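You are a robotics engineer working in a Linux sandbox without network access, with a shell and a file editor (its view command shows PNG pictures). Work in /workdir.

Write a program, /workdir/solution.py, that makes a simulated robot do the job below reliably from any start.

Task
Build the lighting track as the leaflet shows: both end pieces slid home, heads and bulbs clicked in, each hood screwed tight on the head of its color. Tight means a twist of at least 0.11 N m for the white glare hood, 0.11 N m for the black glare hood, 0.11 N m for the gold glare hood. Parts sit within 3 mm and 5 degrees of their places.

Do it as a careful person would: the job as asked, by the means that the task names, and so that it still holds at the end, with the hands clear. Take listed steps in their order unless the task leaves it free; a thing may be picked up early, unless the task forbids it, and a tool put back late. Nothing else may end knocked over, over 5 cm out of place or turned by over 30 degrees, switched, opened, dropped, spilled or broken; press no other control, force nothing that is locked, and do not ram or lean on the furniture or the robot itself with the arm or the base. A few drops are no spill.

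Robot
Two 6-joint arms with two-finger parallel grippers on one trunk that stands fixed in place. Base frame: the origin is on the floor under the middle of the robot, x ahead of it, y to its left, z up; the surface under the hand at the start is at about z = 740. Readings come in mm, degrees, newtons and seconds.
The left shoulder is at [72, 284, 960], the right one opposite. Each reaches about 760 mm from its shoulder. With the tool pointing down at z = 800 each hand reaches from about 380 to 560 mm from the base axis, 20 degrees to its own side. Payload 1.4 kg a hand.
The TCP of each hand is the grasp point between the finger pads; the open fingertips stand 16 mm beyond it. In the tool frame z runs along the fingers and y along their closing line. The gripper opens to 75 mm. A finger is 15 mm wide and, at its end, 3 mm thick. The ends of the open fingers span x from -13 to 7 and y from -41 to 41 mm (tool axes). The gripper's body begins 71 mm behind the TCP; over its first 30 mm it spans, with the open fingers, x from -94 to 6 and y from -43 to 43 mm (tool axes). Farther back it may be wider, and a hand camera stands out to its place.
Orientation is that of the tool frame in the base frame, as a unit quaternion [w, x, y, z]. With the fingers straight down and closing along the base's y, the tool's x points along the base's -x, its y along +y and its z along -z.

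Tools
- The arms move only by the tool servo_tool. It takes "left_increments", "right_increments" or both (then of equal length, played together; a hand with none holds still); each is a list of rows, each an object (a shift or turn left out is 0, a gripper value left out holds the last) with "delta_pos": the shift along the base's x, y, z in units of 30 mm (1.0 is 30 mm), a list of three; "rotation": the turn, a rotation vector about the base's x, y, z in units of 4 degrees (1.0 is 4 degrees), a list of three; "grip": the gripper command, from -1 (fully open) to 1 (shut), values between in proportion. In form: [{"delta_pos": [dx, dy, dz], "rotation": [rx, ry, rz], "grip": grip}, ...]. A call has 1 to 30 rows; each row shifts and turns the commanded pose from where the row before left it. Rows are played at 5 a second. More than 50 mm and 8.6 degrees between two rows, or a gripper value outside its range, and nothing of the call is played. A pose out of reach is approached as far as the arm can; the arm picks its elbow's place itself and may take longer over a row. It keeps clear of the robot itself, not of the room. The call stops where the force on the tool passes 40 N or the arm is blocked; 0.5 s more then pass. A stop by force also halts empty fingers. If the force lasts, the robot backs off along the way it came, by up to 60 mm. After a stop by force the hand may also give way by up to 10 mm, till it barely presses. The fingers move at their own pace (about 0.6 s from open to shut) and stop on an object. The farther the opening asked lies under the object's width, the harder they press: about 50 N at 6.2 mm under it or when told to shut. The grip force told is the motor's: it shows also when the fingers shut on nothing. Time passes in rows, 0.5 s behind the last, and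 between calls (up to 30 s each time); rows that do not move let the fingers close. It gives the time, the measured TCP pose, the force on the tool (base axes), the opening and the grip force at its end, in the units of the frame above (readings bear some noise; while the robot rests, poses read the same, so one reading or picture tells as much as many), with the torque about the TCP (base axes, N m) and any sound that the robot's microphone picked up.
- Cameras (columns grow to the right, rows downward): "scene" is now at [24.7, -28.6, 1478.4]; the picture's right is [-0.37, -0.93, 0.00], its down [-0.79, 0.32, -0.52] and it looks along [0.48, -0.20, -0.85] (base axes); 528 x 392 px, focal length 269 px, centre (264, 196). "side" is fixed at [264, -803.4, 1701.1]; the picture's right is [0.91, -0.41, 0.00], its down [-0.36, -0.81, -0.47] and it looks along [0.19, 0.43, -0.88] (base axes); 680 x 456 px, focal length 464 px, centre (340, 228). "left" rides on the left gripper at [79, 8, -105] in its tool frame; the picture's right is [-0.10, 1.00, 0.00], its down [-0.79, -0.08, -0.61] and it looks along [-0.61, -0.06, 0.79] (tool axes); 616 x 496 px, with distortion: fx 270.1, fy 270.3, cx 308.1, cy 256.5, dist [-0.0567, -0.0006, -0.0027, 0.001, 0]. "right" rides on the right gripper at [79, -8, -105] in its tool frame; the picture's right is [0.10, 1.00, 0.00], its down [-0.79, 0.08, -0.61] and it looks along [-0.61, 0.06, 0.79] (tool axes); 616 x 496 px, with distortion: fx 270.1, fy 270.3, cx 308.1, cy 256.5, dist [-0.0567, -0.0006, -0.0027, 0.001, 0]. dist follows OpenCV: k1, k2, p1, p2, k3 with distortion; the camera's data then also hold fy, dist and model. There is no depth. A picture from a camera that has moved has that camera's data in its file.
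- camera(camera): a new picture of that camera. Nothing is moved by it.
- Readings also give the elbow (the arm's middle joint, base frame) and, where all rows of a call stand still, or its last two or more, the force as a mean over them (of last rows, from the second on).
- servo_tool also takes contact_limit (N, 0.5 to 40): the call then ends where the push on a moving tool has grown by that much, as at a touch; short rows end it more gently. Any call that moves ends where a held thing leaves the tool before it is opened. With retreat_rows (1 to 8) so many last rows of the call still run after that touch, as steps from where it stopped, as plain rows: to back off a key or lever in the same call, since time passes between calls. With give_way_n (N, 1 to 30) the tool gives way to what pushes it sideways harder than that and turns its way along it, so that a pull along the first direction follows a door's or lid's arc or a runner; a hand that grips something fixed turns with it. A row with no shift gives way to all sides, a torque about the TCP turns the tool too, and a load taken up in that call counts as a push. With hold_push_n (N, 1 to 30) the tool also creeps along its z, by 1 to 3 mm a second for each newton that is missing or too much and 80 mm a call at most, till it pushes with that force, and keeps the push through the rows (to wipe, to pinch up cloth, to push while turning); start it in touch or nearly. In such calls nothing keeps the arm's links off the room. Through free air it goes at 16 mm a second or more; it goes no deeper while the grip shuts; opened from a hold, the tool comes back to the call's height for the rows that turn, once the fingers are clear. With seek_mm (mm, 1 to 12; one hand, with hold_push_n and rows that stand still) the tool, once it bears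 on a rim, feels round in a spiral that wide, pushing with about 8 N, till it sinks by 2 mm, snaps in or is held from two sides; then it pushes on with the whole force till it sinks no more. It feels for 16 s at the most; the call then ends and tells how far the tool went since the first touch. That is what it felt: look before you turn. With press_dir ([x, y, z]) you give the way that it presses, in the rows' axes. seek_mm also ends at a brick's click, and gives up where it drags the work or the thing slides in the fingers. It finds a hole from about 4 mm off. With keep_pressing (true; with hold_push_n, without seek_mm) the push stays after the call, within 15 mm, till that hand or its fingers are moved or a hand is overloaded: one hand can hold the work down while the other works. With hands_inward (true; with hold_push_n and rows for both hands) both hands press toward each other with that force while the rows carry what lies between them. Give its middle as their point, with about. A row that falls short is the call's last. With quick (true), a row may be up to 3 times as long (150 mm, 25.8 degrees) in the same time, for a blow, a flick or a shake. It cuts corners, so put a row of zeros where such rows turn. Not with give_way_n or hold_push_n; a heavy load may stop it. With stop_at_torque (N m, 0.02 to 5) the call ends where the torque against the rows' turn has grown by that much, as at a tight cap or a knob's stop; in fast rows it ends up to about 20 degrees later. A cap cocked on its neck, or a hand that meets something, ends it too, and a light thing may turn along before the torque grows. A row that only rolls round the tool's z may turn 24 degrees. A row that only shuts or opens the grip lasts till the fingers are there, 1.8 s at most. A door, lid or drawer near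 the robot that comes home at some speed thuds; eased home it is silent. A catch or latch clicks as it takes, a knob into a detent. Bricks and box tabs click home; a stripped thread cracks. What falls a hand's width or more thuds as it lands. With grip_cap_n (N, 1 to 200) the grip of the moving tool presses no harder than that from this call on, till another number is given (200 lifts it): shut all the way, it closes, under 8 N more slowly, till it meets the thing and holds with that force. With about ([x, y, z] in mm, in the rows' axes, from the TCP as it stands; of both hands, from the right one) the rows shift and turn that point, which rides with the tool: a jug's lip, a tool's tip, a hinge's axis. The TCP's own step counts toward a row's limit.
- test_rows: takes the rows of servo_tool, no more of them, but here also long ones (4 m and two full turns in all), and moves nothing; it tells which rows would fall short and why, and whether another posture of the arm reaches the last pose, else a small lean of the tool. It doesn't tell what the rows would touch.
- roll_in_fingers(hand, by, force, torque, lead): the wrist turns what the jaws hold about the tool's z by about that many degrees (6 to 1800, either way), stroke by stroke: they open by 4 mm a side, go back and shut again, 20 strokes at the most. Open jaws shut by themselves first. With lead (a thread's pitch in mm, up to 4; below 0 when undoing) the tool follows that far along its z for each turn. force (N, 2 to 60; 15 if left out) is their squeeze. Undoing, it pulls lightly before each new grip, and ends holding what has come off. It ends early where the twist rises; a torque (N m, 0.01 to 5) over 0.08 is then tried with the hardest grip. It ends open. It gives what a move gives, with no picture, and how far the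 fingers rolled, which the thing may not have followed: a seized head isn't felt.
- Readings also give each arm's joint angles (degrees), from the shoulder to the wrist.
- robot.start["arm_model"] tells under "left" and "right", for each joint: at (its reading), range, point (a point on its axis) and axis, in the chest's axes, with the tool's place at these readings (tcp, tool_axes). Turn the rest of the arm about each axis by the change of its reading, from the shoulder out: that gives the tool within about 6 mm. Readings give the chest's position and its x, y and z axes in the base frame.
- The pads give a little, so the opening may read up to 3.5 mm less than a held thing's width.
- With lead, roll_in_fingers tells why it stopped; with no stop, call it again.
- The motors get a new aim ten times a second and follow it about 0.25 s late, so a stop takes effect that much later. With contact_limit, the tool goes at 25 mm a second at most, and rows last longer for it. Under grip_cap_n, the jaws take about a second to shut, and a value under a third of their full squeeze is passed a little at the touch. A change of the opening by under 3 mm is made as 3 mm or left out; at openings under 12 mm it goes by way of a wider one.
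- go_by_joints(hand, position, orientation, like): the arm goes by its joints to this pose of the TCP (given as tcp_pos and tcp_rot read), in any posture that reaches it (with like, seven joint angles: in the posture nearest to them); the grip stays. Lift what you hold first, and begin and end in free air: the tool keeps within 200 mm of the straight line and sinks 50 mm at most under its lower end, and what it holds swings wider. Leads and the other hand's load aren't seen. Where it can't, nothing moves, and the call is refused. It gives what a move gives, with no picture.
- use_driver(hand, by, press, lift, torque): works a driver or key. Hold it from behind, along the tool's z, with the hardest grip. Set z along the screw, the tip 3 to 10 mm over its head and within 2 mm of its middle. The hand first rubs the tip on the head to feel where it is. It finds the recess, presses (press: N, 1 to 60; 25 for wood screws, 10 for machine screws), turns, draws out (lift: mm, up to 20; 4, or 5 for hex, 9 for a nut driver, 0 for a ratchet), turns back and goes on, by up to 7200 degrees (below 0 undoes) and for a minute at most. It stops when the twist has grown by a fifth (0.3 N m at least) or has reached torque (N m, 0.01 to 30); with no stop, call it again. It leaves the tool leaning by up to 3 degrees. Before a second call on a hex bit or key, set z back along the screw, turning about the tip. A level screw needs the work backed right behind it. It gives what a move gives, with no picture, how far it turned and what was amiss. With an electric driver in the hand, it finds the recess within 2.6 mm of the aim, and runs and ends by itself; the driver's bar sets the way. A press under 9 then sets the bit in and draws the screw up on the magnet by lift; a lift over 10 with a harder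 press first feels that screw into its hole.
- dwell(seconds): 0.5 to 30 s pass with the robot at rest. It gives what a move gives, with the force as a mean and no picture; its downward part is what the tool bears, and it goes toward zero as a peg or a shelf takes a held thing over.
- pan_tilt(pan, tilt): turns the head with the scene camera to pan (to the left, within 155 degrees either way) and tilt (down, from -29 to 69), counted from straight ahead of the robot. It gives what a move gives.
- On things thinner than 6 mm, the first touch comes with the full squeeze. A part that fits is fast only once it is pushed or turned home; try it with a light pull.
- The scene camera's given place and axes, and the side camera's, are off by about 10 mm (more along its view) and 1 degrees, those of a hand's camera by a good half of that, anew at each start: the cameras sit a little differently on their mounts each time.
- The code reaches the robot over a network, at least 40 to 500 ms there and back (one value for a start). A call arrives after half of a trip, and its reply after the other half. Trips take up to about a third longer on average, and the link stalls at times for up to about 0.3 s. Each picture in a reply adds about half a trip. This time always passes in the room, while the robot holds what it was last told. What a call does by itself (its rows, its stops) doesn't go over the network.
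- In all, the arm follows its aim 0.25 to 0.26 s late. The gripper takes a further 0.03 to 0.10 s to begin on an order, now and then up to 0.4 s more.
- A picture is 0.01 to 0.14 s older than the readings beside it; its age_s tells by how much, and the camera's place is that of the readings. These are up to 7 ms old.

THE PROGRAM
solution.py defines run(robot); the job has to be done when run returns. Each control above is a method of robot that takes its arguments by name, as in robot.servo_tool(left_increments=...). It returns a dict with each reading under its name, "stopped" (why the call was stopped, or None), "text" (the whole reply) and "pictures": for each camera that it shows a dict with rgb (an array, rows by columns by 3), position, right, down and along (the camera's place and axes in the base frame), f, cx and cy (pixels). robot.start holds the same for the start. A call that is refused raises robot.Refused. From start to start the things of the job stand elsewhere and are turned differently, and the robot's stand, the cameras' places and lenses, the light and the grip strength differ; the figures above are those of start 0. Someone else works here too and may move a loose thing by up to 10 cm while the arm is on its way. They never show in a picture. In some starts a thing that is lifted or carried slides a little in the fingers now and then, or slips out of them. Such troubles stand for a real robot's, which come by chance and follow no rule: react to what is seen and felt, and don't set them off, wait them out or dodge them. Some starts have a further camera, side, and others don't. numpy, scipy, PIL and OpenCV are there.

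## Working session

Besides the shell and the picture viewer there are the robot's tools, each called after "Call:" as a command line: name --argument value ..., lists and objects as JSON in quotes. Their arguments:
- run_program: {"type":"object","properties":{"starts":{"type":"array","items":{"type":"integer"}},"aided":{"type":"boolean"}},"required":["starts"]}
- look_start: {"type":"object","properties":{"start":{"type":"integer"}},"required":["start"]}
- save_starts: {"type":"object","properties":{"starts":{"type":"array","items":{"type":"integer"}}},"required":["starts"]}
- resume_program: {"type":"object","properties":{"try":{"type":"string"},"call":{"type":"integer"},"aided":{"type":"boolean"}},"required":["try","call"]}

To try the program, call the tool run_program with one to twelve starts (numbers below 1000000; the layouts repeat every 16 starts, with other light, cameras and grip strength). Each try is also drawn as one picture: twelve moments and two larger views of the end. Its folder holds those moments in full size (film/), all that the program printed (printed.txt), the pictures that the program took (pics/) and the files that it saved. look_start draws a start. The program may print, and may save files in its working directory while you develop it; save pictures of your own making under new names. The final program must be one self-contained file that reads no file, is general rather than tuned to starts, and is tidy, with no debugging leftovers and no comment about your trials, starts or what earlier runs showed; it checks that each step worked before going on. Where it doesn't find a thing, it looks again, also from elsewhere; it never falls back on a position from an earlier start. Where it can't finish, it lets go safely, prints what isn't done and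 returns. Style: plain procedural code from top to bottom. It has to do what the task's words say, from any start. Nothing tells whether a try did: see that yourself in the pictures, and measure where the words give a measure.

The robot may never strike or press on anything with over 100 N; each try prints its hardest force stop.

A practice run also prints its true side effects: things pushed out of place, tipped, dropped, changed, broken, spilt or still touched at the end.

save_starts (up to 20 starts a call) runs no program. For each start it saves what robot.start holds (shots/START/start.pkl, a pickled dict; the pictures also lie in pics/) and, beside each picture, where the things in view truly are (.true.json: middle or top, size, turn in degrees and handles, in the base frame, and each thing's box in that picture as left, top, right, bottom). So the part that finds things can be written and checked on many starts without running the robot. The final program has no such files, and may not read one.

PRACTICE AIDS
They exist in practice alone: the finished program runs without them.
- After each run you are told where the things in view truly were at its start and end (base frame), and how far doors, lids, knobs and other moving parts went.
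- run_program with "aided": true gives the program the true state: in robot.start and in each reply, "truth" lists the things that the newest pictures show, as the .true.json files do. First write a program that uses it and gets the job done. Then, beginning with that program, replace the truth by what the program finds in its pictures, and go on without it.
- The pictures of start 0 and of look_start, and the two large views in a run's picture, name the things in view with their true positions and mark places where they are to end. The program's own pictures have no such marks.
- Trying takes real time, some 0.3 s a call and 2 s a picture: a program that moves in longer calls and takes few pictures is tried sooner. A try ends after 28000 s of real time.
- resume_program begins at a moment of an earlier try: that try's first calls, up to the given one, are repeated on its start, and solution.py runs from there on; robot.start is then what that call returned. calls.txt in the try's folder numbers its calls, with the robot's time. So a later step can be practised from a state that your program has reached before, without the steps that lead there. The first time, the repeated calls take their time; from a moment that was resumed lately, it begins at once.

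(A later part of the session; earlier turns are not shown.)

```bash
cd /workdir; cat src/s01_geometry.py src/s02_shapes.py
```

```text
"""Builds the lighting track: both end pieces, three heads, three bulbs and three hoods.

Lengths are in mm and angles in degrees. Poses are 4x4 matrices, often stacked.
The work frame has the table top at z = TABLE and is tied to the track. Each arm is
calibrated against the track through its own camera before anything is touched.
"""
import cv2
import numpy as np
from scipy import fft
from scipy.optimize import least_squares
from scipy.spatial import ConvexHull
from scipy.spatial.transform import Rotation

TABLE = 740.0
HANDS = ('left', 'right')
SIDE = {'left': 1, 'right': -1}
COLOURS = ('white', 'black', 'gold')   # order of the heads from the left, as in the leaflet
STEPS = (['power feed', 'end cap'] + [f'{colour} head' for colour in COLOURS]
         + ['bulb 1', 'bulb 2', 'bulb 3'] + [f'{colour} hood' for colour in COLOURS])
RANDOM = np.random.default_rng(0)


# ---------------------------------------------------------------- poses

def shift(x, y, z):
    x, y, z = np.broadcast_arrays(x, y, z)
    T = np.zeros(x.shape + (4, 4)) + np.eye(4)
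    T[..., :3, 3] = np.stack([x, y, z], -1)
    return T


def offset(v):
    return shift(*np.moveaxis(np.asarray(v, float), -1, 0))


def turn(axis, angle):
    a = np.radians(angle)
    i, j = (axis + 1) % 3, (axis + 2) % 3
    T = np.zeros(np.shape(a) + (4, 4)) + np.eye(4)
    T[..., i, i] = T[..., j, j] = np.cos(a)
    T[..., j, i] = np.sin(a)
    T[..., i, j] = -np.sin(a)
    return T


def rx(angle):
    return turn(0, angle)


def ry(angle):
    return turn(1, angle)


def rz(angle):
    return turn(2, angle)


def pose(R, p):
    T = offset(p)
    T[..., :3, :3] = R
    return T


def place(T):
    return T[..., :3, 3]


def inverse(T):
    R = np.swapaxes(T[..., :3, :3], -1, -2)
    return pose(R, -(R @ place(T)[..., None])[..., 0])


def apply(T, points):
    points = np.asarray(points, float)
    if points.ndim == 1:
        return T[..., :3, :3] @ points + place(T)
    return points @ np.swapaxes(T[..., :3, :3], -1, -2) + place(T)[..., None, :]


def length(v):
    return np.linalg.norm(v, axis=-1)


def unit(v):
    v = np.asarray(v, float)
    return v / np.maximum(length(v), 1e-12)[..., None]


def nudged(T, step):
    """T shifted by step[:3] and turned about its own origin by the rotation vector step[3:]."""
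    step = np.asarray(step, float)
    R = Rotation.from_rotvec(np.radians(step[..., 3:]).reshape(-1, 3)).as_matrix().reshape(step.shape[:-1] + (3, 3))
    return pose(R @ T[..., :3, :3], place(T) + step[..., :3])


def turned_about(point, rotation):
    """The motion that turns by a rotation vector about a point."""
    rotation = np.asarray(rotation, float)
    return nudged(offset(point), np.concatenate([0 * rotation, rotation], -1)) @ offset(np.negative(point))


def between(A, B):
    """The step that nudges A onto B."""
    R = B[..., :3, :3] @ np.swapaxes(A[..., :3, :3], -1, -2)
    vector = Rotation.from_matrix(R.reshape(-1, 3, 3)).as_rotvec().reshape(R.shape[:-2] + (3,))
    return np.concatenate([place(B) - place(A), np.degrees(vector)], -1)


def angle_between(a, b):
    return np.degrees(np.arccos(np.clip((unit(a) * unit(b)).sum(-1), -1, 1)))


def grid(*axes):
    """All combinations of the given values, as one flat array for each axis."""
    return [a.ravel() for a in np.meshgrid(*axes, indexing='ij')]


DOWN = ry(180)   # fingers straight down, closing along y


# ---------------------------------------------------------------- arm kinematics

JOINT_LOW = np.array([-148, -88, 20, -88, 2, -118.0])
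JOINT_HIGH = np.array([173, 118, 175, 88, 178, 118.0])
UPPER_ARM, FOREARM, CRANK = 264.0, np.hypot(245, 60), np.degrees(np.arctan2(60, 245))
WRIST_TO_TOOL = shift(-44, 0, -166.3) @ DOWN
SAG = np.array([0, 0.04, 0.1, 0.3, 1.0, 3.0])   # usual give of the joints, degrees per N m


def shoulder(hand):
    return np.array([60, 300 * SIDE[hand], 960.0])


def arm_frames(hand, q):
    """The frames of the six joints and of the tool."""
    s, q = SIDE[hand], np.moveaxis(q, -1, 0)
    frames = [offset(shoulder(hand)) @ rz(-s * q[0])]
    for link in (shift(20, 0, 0) @ ry(q[1]), shift(0, 0, UPPER_ARM) @ ry(q[2] - 90), shift(245, 0, 60) @ ry(q[3] - 90),
                 shift(0, 0, -74) @ rx(s * (q[4] - 90)), rz(s * q[5]), WRIST_TO_TOOL):
        frames.append(frames[-1] @ link)
    return frames


def nominal_tool(hand, q):
    return arm_frames(hand, q)[-1]


def stretch(elbow):
    """The distance from the shoulder's joint to the wrist's at this angle of the elbow."""
    return np.sqrt(UPPER_ARM ** 2 + FOREARM ** 2 + 2 * UPPER_ARM * FOREARM * np.cos(np.radians(elbow - CRANK)))


def nominal_joints(hand, T):
    """Joint angles for a tool pose; each millimetre out of reach takes the elbow a degree below its range."""
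    s, W = SIDE[hand], T @ inverse(WRIST_TO_TOOL)
    w = place(W) - shoulder(hand)
    swing = np.degrees(np.arctan2(w[..., 1], w[..., 0]))
    M = rz(-swing) @ W
    pitch = np.arctan2(M[..., 0, 2], M[..., 2, 2])
    out = np.hypot(w[..., 0], w[..., 1]) - 20 + 74 * np.sin(pitch)
    up = w[..., 2] + 74 * np.cos(pitch)
    reach = np.minimum(np.hypot(out, up), stretch(JOINT_LOW[2]))
    bend = np.arccos(np.clip((reach ** 2 - UPPER_ARM ** 2 - FOREARM ** 2) / (2 * UPPER_ARM * FOREARM), -1, 1))
    upper = np.degrees(np.arctan2(out, up) - np.arctan2(FOREARM * np.sin(bend), UPPER_ARM + FOREARM * np.cos(bend)))
    elbow = np.degrees(bend) + CRANK
    return np.stack([-s * swing, upper, elbow + reach - np.hypot(out, up), np.degrees(pitch) + 180 - upper - elbow,
                     90 + s * np.degrees(np.arcsin(np.clip(-M[..., 1, 2], -1, 1))),
                     s * np.degrees(np.arctan2(M[..., 1, 0], M[..., 1, 1]))], -1)


def joint_axes(hand, frames):
    s = SIDE[hand]
    return [sign * frame[..., :3, axis] for frame, axis, sign in zip(frames, (2, 1, 1, 1, 0, 2), (-s, 1, 1, 1, s, s))]


def gravity_torques(hand, q):
    frames = arm_frames(hand, q)
    p = [place(f) for f in frames]
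    masses = [(1.3, (p[1] + p[2]) / 2, 1), (1.0, (p[2] + p[3]) / 2, 2), (0.45, (p[3] + p[4]) / 2, 3),
              (0.4, p[4], 4), (0.7, apply(frames[6], [-38, 0, -95]), 5)]
    torques = []
    for j, axis in enumerate(joint_axes(hand, frames)):
        moment = sum(9.81e-3 * kg * (centre - p[j]) for kg, centre, last in masses if last >= j)
        torques.append(moment[..., 0] * axis[..., 1] - moment[..., 1] * axis[..., 0])
    return np.stack(torques, -1)


def joint_torques(hand, q, force):
    """The joints' torques (N m) that make the tool bear on something with this force (N)."""
    frames = arm_frames(hand, q)
    return np.stack([(np.cross(place(frames[6]) - place(frame), force) * axis).sum(-1) / 1000
                     for frame, axis in zip(frames, joint_axes(hand, frames))], -1)


# An arm's errors: its base (0:6), its joints' zeros (6:12), their give (12:18) and its camera's mount (18:24).

def arm_base(hand, errors):
    T = offset(shoulder(hand))
    return nudged(T, errors[..., :6]) @ inverse(T)


def true_tool(hand, q, errors):
    bent = q + errors[..., 6:12] + (SAG + errors[..., 12:18]) * gravity_torques(hand, q)
    return arm_base(hand, errors) @ nominal_tool(hand, bent)


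def true_joints(hand, T, errors):
    """The joint readings at which the tool truly stands at T."""
    q = nominal_joints(hand, inverse(arm_base(hand, errors)) @ T) - errors[6:12]
    return q - (SAG + errors[12:18]) * gravity_torques(hand, within_limits(q))


def camera_mount(hand, errors):
    s = SIDE[hand]
    axes = [[-0.0975 * s, -0.7885, -0.6073], [0.9952, -0.0772 * s, -0.0595 * s], [0, -0.6102, 0.7922]]
    return nudged(pose(Rotation.from_matrix(axes).as_matrix(), [78.9, 8 * s, -104.5]), errors[..., 18:24])


def joint_margin(q):
    """How far the joints are from their limits; a nearly stretched elbow counts by the reach that is left."""
    reach_left = stretch(JOINT_LOW[2]) - stretch(np.maximum(q[..., 2], JOINT_LOW[2]))
    return np.minimum(np.minimum(q - JOINT_LOW, JOINT_HIGH - q).min(-1), reach_left / 1.2)


def within_limits(q, margin=0.5):
    return np.clip(q, JOINT_LOW + margin, JOINT_HIGH - margin)


# ---------------------------------------------------------------- shapes
# A model is a list of convex solids and flat marks. Each row of its edges holds a point,
# the edge's direction, the normals of the two faces that meet there, and their rounding.

EDGE_STEP = 3.0
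UP = (0, 0, 1.0)


def line_edge(a, b, n1, n2, rounding=0.0, step=EDGE_STEP):
    a, b = np.asarray(a, float), np.asarray(b, float)
    count = max(2, int(length(b - a) / step))
    t = (np.arange(count)[:, None] + 0.5) / count
    return np.hstack([a + t * (b - a), np.tile(np.r_[unit(b - a), n1, n2, rounding], (count, 1))])


def ring_edge(r, z, n1, n2, x=0.0):
    a = np.linspace(0, 2 * np.pi, max(8, int(2 * np.pi * r / EDGE_STEP)), endpoint=False)
    c, s, one = np.cos(a), np.sin(a), np.ones(len(a))
    return np.c_[x + r * c, r * s, z * one, -s, c, 0 * one,
                 n1[0] * c, n1[0] * s, n1[1] * one, n2[0] * c, n2[0] * s, n2[1] * one, 0 * one]


def box(x0, x1, y0, y1, z0, z1, tone, rounding=0.0, step=EDGE_STEP):
    ends = np.array([[x0, y0, z0], [x1, y1, z1]], float)
    core = ends + [[rounding], [-rounding]]
    edges = []
    for k, u, v in zip(*grid((0, 1, 2), (0, 1), (0, 1))):
        i, j = (k + 1) % 3, (k + 2) % 3
        line = core.copy()
        line[:, i], line[:, j] = core[u, i], core[v, j]
        edges.append(line_edge(*line, np.eye(3)[i] * (2 * u - 1), np.eye(3)[j] * (2 * v - 1), rounding, step))
    planes = np.c_[np.vstack([-np.eye(3), np.eye(3)]), np.r_[-ends[0], ends[1]] - 0.4 * rounding]
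    return dict(edges=np.vstack(edges), hull=np.stack(grid(*ends.T), -1), planes=planes, cones=[], tone=tone)


def lathe(profile, tone):
    """A convex solid turned about z; the profile lists (radius, z) from the bottom up."""
    p = np.array(profile, float)
    d = np.diff(p, axis=0)
    normals = np.vstack([[0, -1], unit(np.c_[d[:, 1], -d[:, 0]]), [0, 1]])
    a = np.arange(16) * np.pi / 8
    c, s = np.cos(a), np.sin(a)
    planes = [np.c_[n[0] * c, n[0] * s, n[1] + 0 * c, 0.98 * n[0] * r + n[1] * z + 0 * c]
              for (r, z), n in zip(p, normals[1:-1])]
    return dict(edges=np.vstack([ring_edge(r, z, normals[i], normals[i + 1]) for i, (r, z) in enumerate(p)]),
                hull=np.vstack([np.c_[r * c, r * s, z + 0 * c] for r, z in p]),
                planes=np.vstack(planes + [[0, 0, -1, -p[0, 1]], [0, 0, 1, p[-1, 1]]]),
                cones=[np.r_[p[i], p[i + 1], normals[i + 1]] for i in range(len(d))], tone=tone)


def wedge(corners, tone='black'):
    return dict(edges=np.zeros((0, 13)), hull=np.array(corners, float), cones=[], tone=tone,
                planes=np.unique(ConvexHull(corners).equations.round(6), axis=0) * [1, 1, 1, -1])


def faceted(corners, tone):
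    """A wedge whose edges show."""
    solid = wedge(corners, tone)
    planes, corners = solid['planes'], solid['hull']
    on = abs(corners @ planes[:, :3].T - planes[:, 3]) < 1e-3
    edges = [line_edge(*corners[on[:, i] & on[:, j]], planes[i, :3], planes[j, :3])
             for i in range(len(planes)) for j in range(i) if (on[:, i] & on[:, j]).sum() == 2]
    return {**solid, 'edges': np.vstack(edges)}


def slot_mark(x, y, half_x, half_y, z, tone):
    c = np.array([(x + i * half_x, y + j * half_y, z) for i, j in ((-1, -1), (1, -1), (1, 1), (-1, 1))])
    sides = [line_edge(c[i - 1], c[i], UP, UP, step=min(EDGE_STEP, length(c[i] - c[i - 1]) / 8.5)) for i in range(4)]
    return dict(edges=np.vstack(sides), facing=1, tone=tone)


def disc_mark(r, z, tone, x=0.0, facing=1):
    return dict(edges=ring_edge(r, z, (0, facing), (0, facing), x), facing=facing, tone=tone)


def model(solids, marks=()):
    hull = np.vstack([s['hull'] for s in solids])
    return dict(solids=solids, marks=marks, hull=hull, radius=length(hull).max(),
                edges=np.vstack([s['edges'] for s in [*solids, *marks]]),
                cones=np.array([c for s in solids for c in s['cones']]).reshape(-1, 6),
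                planes=np.vstack([s['planes'] for s in solids]),
                first=np.cumsum([0] + [len(s['planes']) for s in solids[:-1]]))


TRACK_TOP, BOARD_TOP, TRACK_HALF, SLOT_PITCH = 32.0, 12.0, 190.0, 110.0


def tongue(root, tip):
    """An end piece's tongue, which is bevelled at its tip."""
    sections = ((root, 0), (tip - 1.7 * np.sign(tip), 0), (tip, 1.5))
    return faceted([(x, a * (14.1 - less), b * (6.1 - less) - 3) for x, less in sections for a in (1, -1) for b in (-1, 1)], 'white')


def make_model(kind, colour='white'):
    if kind == 'track':
        return model([box(-37.5, 37.5, -280, 280, 0, BOARD_TOP, 'wood', step=6),
                      box(-18, 18, -TRACK_HALF, TRACK_HALF, BOARD_TOP, TRACK_TOP, 'white', step=6)],
                     [slot_mark(0, k * SLOT_PITCH, 6.9, 25.3, TRACK_TOP, 'black') for k in (-1, 0, 1)])
    if kind == 'head block':
        return model([box(-140, 140, -30, 30, -11, 11, 'wood', step=6)],
                     [slot_mark(95 * k, 0, 26.35, 7.25, 11, 'any') for k in (-1, 0, 1)])
    if kind == 'bulb block':
        return model([box(-105, 105, -27.5, 27.5, -11, 11, 'wood', step=6)],
                     [disc_mark(10.4, 11, 'any', 80 * k) for k in (-1, 0, 1)])
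    if kind == 'leaflet':
        stand = [(x, y, z) for x in (-208, 208) for y, z in ((-146, -3), (146, -3), (-63, -173))]
        return model([box(-210, 210, -148, 148, -2, 0, 'white', step=8), wedge(stand, 'white')])
    if kind == 'feed':
        return model([box(-36, 20.2, -18, 18, -13, 13, 'white', 2), tongue(20.2, 36)],
                     [disc_mark(8.9, 13.2, 'any', -15.6), disc_mark(3, 13.3, 'any', 8.1)])
    if kind == 'cap':
        return model([box(-3.1, 19, -18, 18, -13, 13, 'white', 2), tongue(-3.1, -19)])
    if kind == 'head':
        return model([box(-25, 25, -5.85, 5.85, -44.5, -34, 'black'), box(-31, 31, -16.1, 16.1, -34, -13.6, colour, 2),
                      lathe([(7, -13.6), (7, 3.9)], colour), lathe([(24.8, 3.9), (29, 7.9), (29, 36.1)], colour),
                      lathe([(24.9, 36.1), (24.9, 44.5)], colour)], [disc_mark(22.8, 44.5, 'any' if colour == 'white' else colour)])
    if kind == 'bulb':
        return model([lathe([(8.8, -25.5), (10.1, -24.1), (10.1, -11.3)], 'white'),
                      lathe([(10.1, -11.3), (22.6, 6.4), (22.6, 10.4)], 'white'), lathe([(25, 10.4), (25, 24.6)], 'white')],
                     [disc_mark(22.5, 25.4, 'white'), disc_mark(6.9, 25.6, 'gold')])
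    return model([lathe([(29, -23), (29, 23)], colour)], [disc_mark(22.2, 23, 'any'), disc_mark(25, -23, 'any', facing=-1)])


def gripper_model(width):
    """The fingers and the gripper's body, in the tool frame."""
    solids = [box(-94, 9, -width / 2 - 28, width / 2 + 28, -200, -56, 'black', step=200)]
    tip = [(6.6, 0, 16), (6.6, 2.6, 16), (-5, 0, 16), (-5, 2.6, 16)]
    knee = [(6.6, 0, -13), (6.6, 7.8, -13), (-29, 0, -13), (-29, 7.8, -13)]
    root = [(7, 0, -57), (7, 26, -57), (-70, 0, -57), (-70, 26, -57)]
    for s in (1, -1):
        solids += [wedge((np.array(c) + [0, width / 2, 0]) * [1, s, 1]) for c in (tip + knee, knee + root)]
    return model(solids)


def gap(shape, points):
    """How far points (in the model's frame) lie outside the model; never more than the true distance."""
    beyond = points.astype(np.float32) @ shape['planes'][:, :3].T.astype(np.float32) - shape['planes'][:, 3].astype(np.float32)
    return np.maximum.reduceat(beyond, shape['first'], axis=-1).min(-1)


def hidden(shape, eye, points, grow=0.0):
    """Which points the model hides from the eye, all in the model's frame."""
    distance, normals = length(points - eye), shape['planes'][:, :3]
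    slope = unit(points - eye) @ normals.T
    slope[abs(slope) < 1e-9] = 1e-9
    t = (shape['planes'][:, 3] + grow - normals @ eye) / slope
    enter = np.maximum.reduceat(np.where(slope < 0, t, 0), shape['first'], axis=1)
    leave = np.minimum.reduceat(np.where(slope > 0, t, 1e9), shape['first'], axis=1)
    return (enter + 1 < np.minimum(leave, distance[:, None])).any(1)


def outline(shape, eye):
    """Points and directions of the edges and contours that face the eye, in the model's frame."""
    e = shape['edges']
    n1, n2, ray = e[:, 6:9], e[:, 9:12], unit(eye - e[:, :3])
    a, b = (n1 * ray).sum(1), (n2 * ray).sum(1)
    out = unit(np.where(((a > 0) != (b > 0))[:, None], n1 * abs(b)[:, None] + n2 * abs(a)[:, None], n1 + n2))
    rows = [np.c_[e[:, :3] + out * e[:, 12:], e[:, 3:6]][np.maximum(a, b) > 0.08]]
    for r0, z0, r1, z1, nr, nz in shape['cones']:
        cosine = (r0 - nz * (eye[2] - z0) / nr) / max(np.hypot(eye[0], eye[1]), 1e-6)
        if abs(cosine) < 0.97:
            for bearing in np.arctan2(eye[1], eye[0]) + np.array([1, -1]) * np.arccos(cosine):
                u = np.array([np.cos(bearing), np.sin(bearing), 0])
                rows.append(line_edge(r0 * u + [0, 0, z0], r1 * u + [0, 0, z1], UP, UP)[:, :6])
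    rows = np.vstack(rows)
    return rows[:, :3], rows[:, 3:]
```

```bash
cd /workdir; cat src/s05_motion.py
```

```text
# ---------------------------------------------------------------- clearance

OPEN = 75.0
FAR = 40.0   # clearances are not told apart beyond this
CHEST = model([box(-250, 175, -430, 430, TABLE, 868, 'black', step=200)])
HAND_POINTS = {}


def hand_points(hand, width):
    """Points on the fingers and balls round the rest of the hand: rows of x, y, z, radius in the tool frame."""
    key = (hand, round(width))
    if key not in HAND_POINTS:
        rows = []
        for z in (16, 8, 0, -10, -20, -32, -45, -58):
            back = np.interp(z, (-58, 13, 16), (-72, -6.5, -5))
            thick = np.interp(z, (-58, -13, 16), (27, 7.7, 2.6))
            for x in np.linspace(back, 6.6, int((6.6 - back) / 11) + 2):
                rows += [(x, s * (width / 2 + y), z, 0) for s in (1, -1) for y in (0, thick)]
        rows += [(x, s * (width / 2 + y), -58, 3) for x in (-81, -70) for s in (1, -1) for y in (3, 26)]
        rows += [(-97, s * (width / 2 + y), -55, 3) for s in (1, -1) for y in (14, 27)]
        half = max(36, width / 2 + 18)
        rows += [(x, y, -76, 11) for x in np.linspace(-85, -2, 6) for y in np.linspace(-half, half, 7)]
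        rows += [(-44, 0, z, 34) for z in (-105, -135, -165, -195)]
        rows += [(x, 4 * SIDE[hand], -114, 10) for x in (0, 15, 30, 45, 60)]
        HAND_POINTS[key] = np.array(rows)
    camera = apply(camera_mount(hand, ARM[hand]['errors']), np.stack(grid((-15, 0, 15), (-9, 0, 9), (-3, -19)), -1))
    return np.vstack([HAND_POINTS[key], np.pad(camera, ((0, 0), (0, 1)), constant_values=5)]).astype(np.float32)


def skin(shape):
    """Points all over a model, as rows of x, y, z, 0."""
    if 'skin' not in shape:
        rows = [shape['edges'][::3, :3]]
        a = np.arange(16) * np.pi / 8
        for r0, z0, r1, z1, _, _ in shape['cones']:
            rows += [np.c_[r * np.cos(a), r * np.sin(a), z + 0 * a] for r, z in np.linspace((r0, z0), (r1, z1), 4)[1:-1]]
        shape['skin'] = np.pad(np.vstack(rows), ((0, 0), (0, 1))).astype(np.float32)
    return shape['skin']


def room(poses, balls, obstacles, floor=TABLE):
    """For each pose, the least clearance of the balls that ride on it from the floor and from the obstacles."""
    points, radii = balls[:, :3], balls[:, 3]
    least = np.minimum((poses[:, 2, :3] @ points.T - radii).min(1) + poses[:, 2, 3] - floor, FAR)
    extent = (length(points) + radii).max()
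    for obstacle in obstacles:
        hull, local = obstacle['model']['hull'], inverse(obstacle['T']) @ poses
        middle, half = (hull.max(0) + hull.min(0)) / 2, (hull.max(0) - hull.min(0)) / 2
        near = np.nonzero((least > -15) & (length(np.maximum(abs(place(local) - middle) - half, 0)) < extent + FAR))[0]
        for first in range(0, len(near), 500):
            rows = near[first:first + 500]
            X = apply(local[rows], points)
            i, j = np.nonzero((abs(X - middle) - half).max(-1) - radii < least[rows, None])
            if len(i):
                np.minimum.at(least, rows[i], gap(obstacle['model'], X[i, j]) - radii[j])
    return least


def obstacles_for(hand, *left_out):
    return known_things(*left_out) + [dict(model=CHEST, T=arm_base(hand, ARM[hand]['errors']))]


def arm_room(hand, q):
    """For each row of joint angles, the clearance of the hand, its load and the wrist: from things, and from the cruising level."""
    arm = ARM[hand]
    balls, load = hand_points(hand, width_of(hand)), arm['load']
    if load:
        carried = skin(load['model']).copy()
        carried[:, :3] = apply(arm['hold'], carried[:, :3])
        balls = np.vstack([balls, carried])
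    bodies = [(true_tool(hand, q, arm['errors']), balls),
              (arm_base(hand, arm['errors']) @ arm_frames(hand, q)[3], np.array([[0, 0, 0, 45.0], [0, 0, -60, 40]]))]
    return np.min([[room(*body, obstacles_for(hand, load)), room(*body, [], CRUISE)] for body in bodies], 0).T


# ---------------------------------------------------------------- moving

ROBOT = {}
FRICTION = np.array([0.08, 0.22, 0.12, 0.5, 0.55, 0.45])   # how far each joint trails its aim
STIFFNESS = np.array([5.3, 5.3, 5.2, 0.215, 0.195, 0.17])   # N m for each degree that it is held behind its aim
MOST_LAG = 19.5       # a joint that is held farther behind counts as blocked
CRUISE = TABLE + 62   # journeys pass above every loose part
NO_FORCE = np.zeros(3)


class Setback(Exception):
    """A step did not work out and has to be planned anew."""


def command(name, **arguments):
    try:
        reply = getattr(ROBOT['robot'], name)(**arguments)
    except ROBOT['robot'].Refused as refusal:
        raise Setback(f'{name} was refused: {refusal}') from None
    if 'left_tcp_pos' in reply:
        ROBOT['reading'] = reply
    return reply


def joints_of(hand):
    """The joint angles, worked out from the tool's reading, which is the finer one."""
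    reading = ROBOT['reading']
    w, x, y, z = reading[hand + '_tcp_rot']
    told = np.delete(np.array(reading[hand + '_joint angles'], float), 2)
    q = nominal_joints(hand, pose(Rotation.from_quat([x, y, z, w]).as_matrix(), reading[hand + '_tcp_pos']))
    return q if abs(q - told).max() < 0.5 else told


def width_of(hand):
    return float(ROBOT['reading'][hand + '_width'])


def tool_of(hand):
    return true_tool(hand, joints_of(hand), ARM[hand]['errors'])


def joints_for(hand, T):
    return true_joints(hand, T, ARM[hand]['errors'])


def reachable(hand, T):
    """Joint angles within their limits that give the pose, or all but give it."""
    q = within_limits(joints_for(hand, T))
    if length(place(true_tool(hand, q, ARM[hand]['errors'])) - place(T)).max() > 8:
        raise Setback('a pose is out of reach')
    return q


def rows_for(poses):
    steps = between(poses[:-1], poses[1:])
    return [{'delta_pos': (s[:3] / 30).tolist(), 'rotation': (s[3:] / 4).tolist()} for s in steps]


def send(hand, aims, force, rest=1):
    """Takes the joints' aims through the given rows, which are meant to bring about the force. Gives the last reply."""
    arm = ARM[hand]
    arm['force'] = force
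    aims = np.vstack([joints_of(hand) + arm['lag'], within_limits(np.vstack([aims] + [aims[-1]] * rest))])
    rows = rows_for(nominal_tool(hand, aims))
    for first in range(0, len(rows), 30):
        reply = command('servo_tool', **{hand + '_increments': rows[first:first + 30]})
        arm['heard'] += str(reply.get('heard') or '')
        if reply['stopped']:
            break
    arm['lag'] = np.zeros(6) if reply['stopped'] else aims[-1] - joints_of(hand)
    check_load(hand)
    return reply


def check_load(hand):
    """Makes sure that the fingers still stand apart by what they took."""
    arm = ARM[hand]
    thing = arm['load']
    if thing and width_of(hand) < 0.6 * arm['span']:
        thing['T'] = tool_of(hand) @ arm['hold']
        arm.update(load=None, hold=None)
        lose(thing)
        raise Setback(f'the {thing["name"]} slipped out of the fingers')


def play(hand, path, rest=1):
    """Follows rows of joint angles through free air, aiming ahead by the joints' friction."""
    lag, aims = ARM[hand]['lag'], []
    for step, target in zip(np.diff(np.vstack([joints_of(hand), path]), axis=0), path):
        change = np.where(abs(step) > 0.004, np.sign(step) * FRICTION, np.clip(lag, -FRICTION, FRICTION)) - lag
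        lag = lag + np.sign(change) * np.minimum(abs(change), np.maximum(0.55 * FRICTION, 0.3 * abs(change)))
        aims.append(target + lag)
    reply = send(hand, aims, NO_FORCE, rest)
    ARM[hand]['lag'] = np.clip(ARM[hand]['lag'], -FRICTION, FRICTION)
    return reply


def paced(hand, waypoints, pace):
    """Rows along a line through joint waypoints, eased in and out, at up to pace mm a row."""
    dense = np.vstack([waypoints[:1]] + [np.linspace(a, b, 13)[1:] for a, b in zip(waypoints, waypoints[1:])])
    poses = nominal_tool(hand, dense)
    steps = between(poses[:-1], poses[1:])
    effort = np.r_[0, np.cumsum(np.maximum(length(steps[:, :3]), 5.6 * length(steps[:, 3:])) + 1e-9)]
    count = int(np.ceil(effort[-1] / pace)) + 3
    speeds = np.minimum(np.minimum(np.arange(count) + 1, np.arange(count, 0, -1) * 0.6), 2)
    speeds = speeds if speeds.max() / speeds.sum() * effort[-1] <= pace * 1.1 else np.ones(count)
    marks = np.cumsum(speeds) / speeds.sum() * effort[-1]
    return np.stack([np.interp(marks, effort, column) for column in dense.T], -1)


def line_to(hand, T):
    """Joint waypoints of the straight way from where the tool is to T."""
    start = tool_of(hand)
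    step = between(start, T)
    count = int(max(length(step[:3]) / 15, length(step[3:]) / 4)) + 2
    return np.vstack([joints_of(hand), reachable(hand, nudged(start, np.linspace(0, 1, count)[1:, None] * step))])


def move_straight(hand, T, pace):
    if play(hand, paced(hand, line_to(hand, T), pace))['stopped']:
        raise Setback('the hand has met something')


def settle(hand, T, tolerance=1.0):
    """Trims the tool onto T."""
    for _ in range(4):
        miss = between(tool_of(hand), T)
        if length(miss[:3]) < tolerance and length(miss[3:]) < 0.6 * tolerance:
            return
        force = ROBOT['reading'][hand + '_contact_force']
        if force[2] > 15 or length(force) > 24:
            raise Setback('the hand has met something')
        move_straight(hand, T, 5)


def pressing_aim(hand, T, force):
    """Joint aims beyond the pose T, at which the tool stands at T if it meets this force."""
    q = reachable(hand, T)
    torques = joint_torques(hand, q, force)
    torques /= max(abs(torques / STIFFNESS).max() / MOST_LAG, 1)
    return q + torques * (1 / STIFFNESS + SAG + ARM[hand]['errors'][12:18])


def bear(hand, T, force, rows=4):
    """Lets the tool bear on the work at T with this force (N), without its soft wrist turning aside."""
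    start, aim = joints_of(hand) + ARM[hand]['lag'], pressing_aim(hand, T, force)
    step = between(nominal_tool(hand, start), nominal_tool(hand, aim))
    rows = max(rows, int(length(step[:3]) / 20) + 1, int(length(step[3:]) / 4) + 1)
    return send(hand, np.linspace(start, aim, rows + 1)[1:], force)


def bear_along(hand, poses, force):
    """Like bear for a row of poses from the present one on, aiming ahead by the joints' friction."""
    aims = np.array([pressing_aim(hand, T, force) for T in poses])
    return send(hand, aims[1:] + FRICTION * np.clip(np.diff(aims, axis=0) / 0.3, -1, 1), force)


def loaded_tool(hand):
    """The tool's pose, allowing for how the joints give under what it bears on."""
    arm, q = ARM[hand], joints_of(hand)
    most = 1.5 * abs(joint_torques(hand, q, arm['force'])) + 2
    torques = np.clip(STIFFNESS * (arm['lag'] - np.clip(arm['lag'], -FRICTION, FRICTION)), -most, most)
    return true_tool(hand, q - (SAG + arm['errors'][12:18]) * torques, arm['errors'])


def route(hand, goal):
    """Joint waypoints to the goal that keep the hand and its load clear, or None."""
    start = joints_of(hand)
    ends = arm_room(hand, np.array([start, goal])) - [2, 5]

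    def spare(waypoints, slope, enough):
        dense = np.vstack([np.linspace(a, b, int(abs(b - a).max() / 2.5) + 2) for a, b in zip(waypoints, waypoints[1:])])
        tips = place(nominal_tool(hand, dense))
        wanted = np.minimum(ends[0] + slope * length(tips - tips[0])[:, None], ends[1] + slope * length(tips - tips[-1])[:, None])
        return (arm_room(hand, dense) - np.minimum(wanted, enough)).min()

    def raised(q, height):
        T = true_tool(hand, q, ARM[hand]['errors'])
        inward = unit((shoulder(hand) - place(T)) * [1, 1, 0])
        options = joints_for(hand, offset(np.array([0, 0, height]) + np.arange(0, 1.6, 0.3)[:, None] * height * inward) @ T)
        return within_limits(options[np.argmax(np.minimum(joint_margin(options), 3))], 3)

    tries = [[start, goal]]
    for height in (30, 60, 100, 150):
        first, middle, last = (raised(q, height) for q in (start, (start + goal) / 2, goal))
        tries += [[start, *vias, goal] for vias in ([middle], [first], [last], [first, last], [first, middle, last])]
    for height in (40, 90) * 20:
        via = raised(within_limits((start + goal) / 2 + RANDOM.normal(0, 18, 6), 8), 100)
        tries.append([start, raised(start, height), via, raised(goal, height), goal])
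    for slope, enough in ((0.15, 22), (0.03, 22), (0, 22), (0, (8, -25))):
        for waypoints in map(np.array, tries):
            if spare(waypoints, slope, enough) >= 0:
                return waypoints
    return None


def travel(hand, goal):
    """Takes the hand to the joint angles by a clear way, with the other hand parked."""
    other = HANDS[hand == 'left']
    if not ARM[other]['parked'] and not ARM[hand].get('parking'):
        park(other)
    ARM[hand]['parked'] = False
    for _ in range(3):
        waypoints = route(hand, goal)
        if waypoints is None:
            raise Setback('no clear way')
        reply = play(hand, paced(hand, waypoints, 30 if ARM[hand]['load'] else 40), rest=2)
        if ARM[hand]['load'] and reply['stopped']:
            raise Setback(f'stopped on the way: {reply["stopped"]}')
        if abs(joints_of(hand) - goal).max() < 2.5:
            return
    raise Setback('the arm does not get there')


def park(hand):
    """Swings the arm out to its own side, clear of the other arm and of the head camera's sight."""
    ARM[hand]['parking'] = True
    try:
        travel(hand, nominal_joints(hand, shift(150, 580 * SIDE[hand], 1010) @ rz(72 * SIDE[hand]) @ DOWN))
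    finally:
        ARM[hand]['parking'] = False
    ARM[hand]['parked'] = True


def set_grip(hand, width):
    grip = float(np.clip(1 - 2 * width / OPEN, -1, 1))
    command('servo_tool', **{hand + '_increments': [{'grip': grip}]})


def look(hand):
    view = make_view(command('camera', camera=hand)['pictures'][hand], hand)
    view.update(q=joints_of(hand), width=width_of(hand))
    pose_view(view)
    sort_tones(view)
    return view


def look_from_head(pan=0):
    command('pan_tilt', pan=pan, tilt=55)
    view = make_view(command('camera', camera='scene')['pictures']['scene'], 'scene')
    covered = np.zeros(view['inside'].shape, np.uint8)
    paint(covered, view, CHEST, np.eye(4), {'black': 1})
    view['clear'] = view['inside'] & (covered == 0)
    sort_tones(view)
    return view
```

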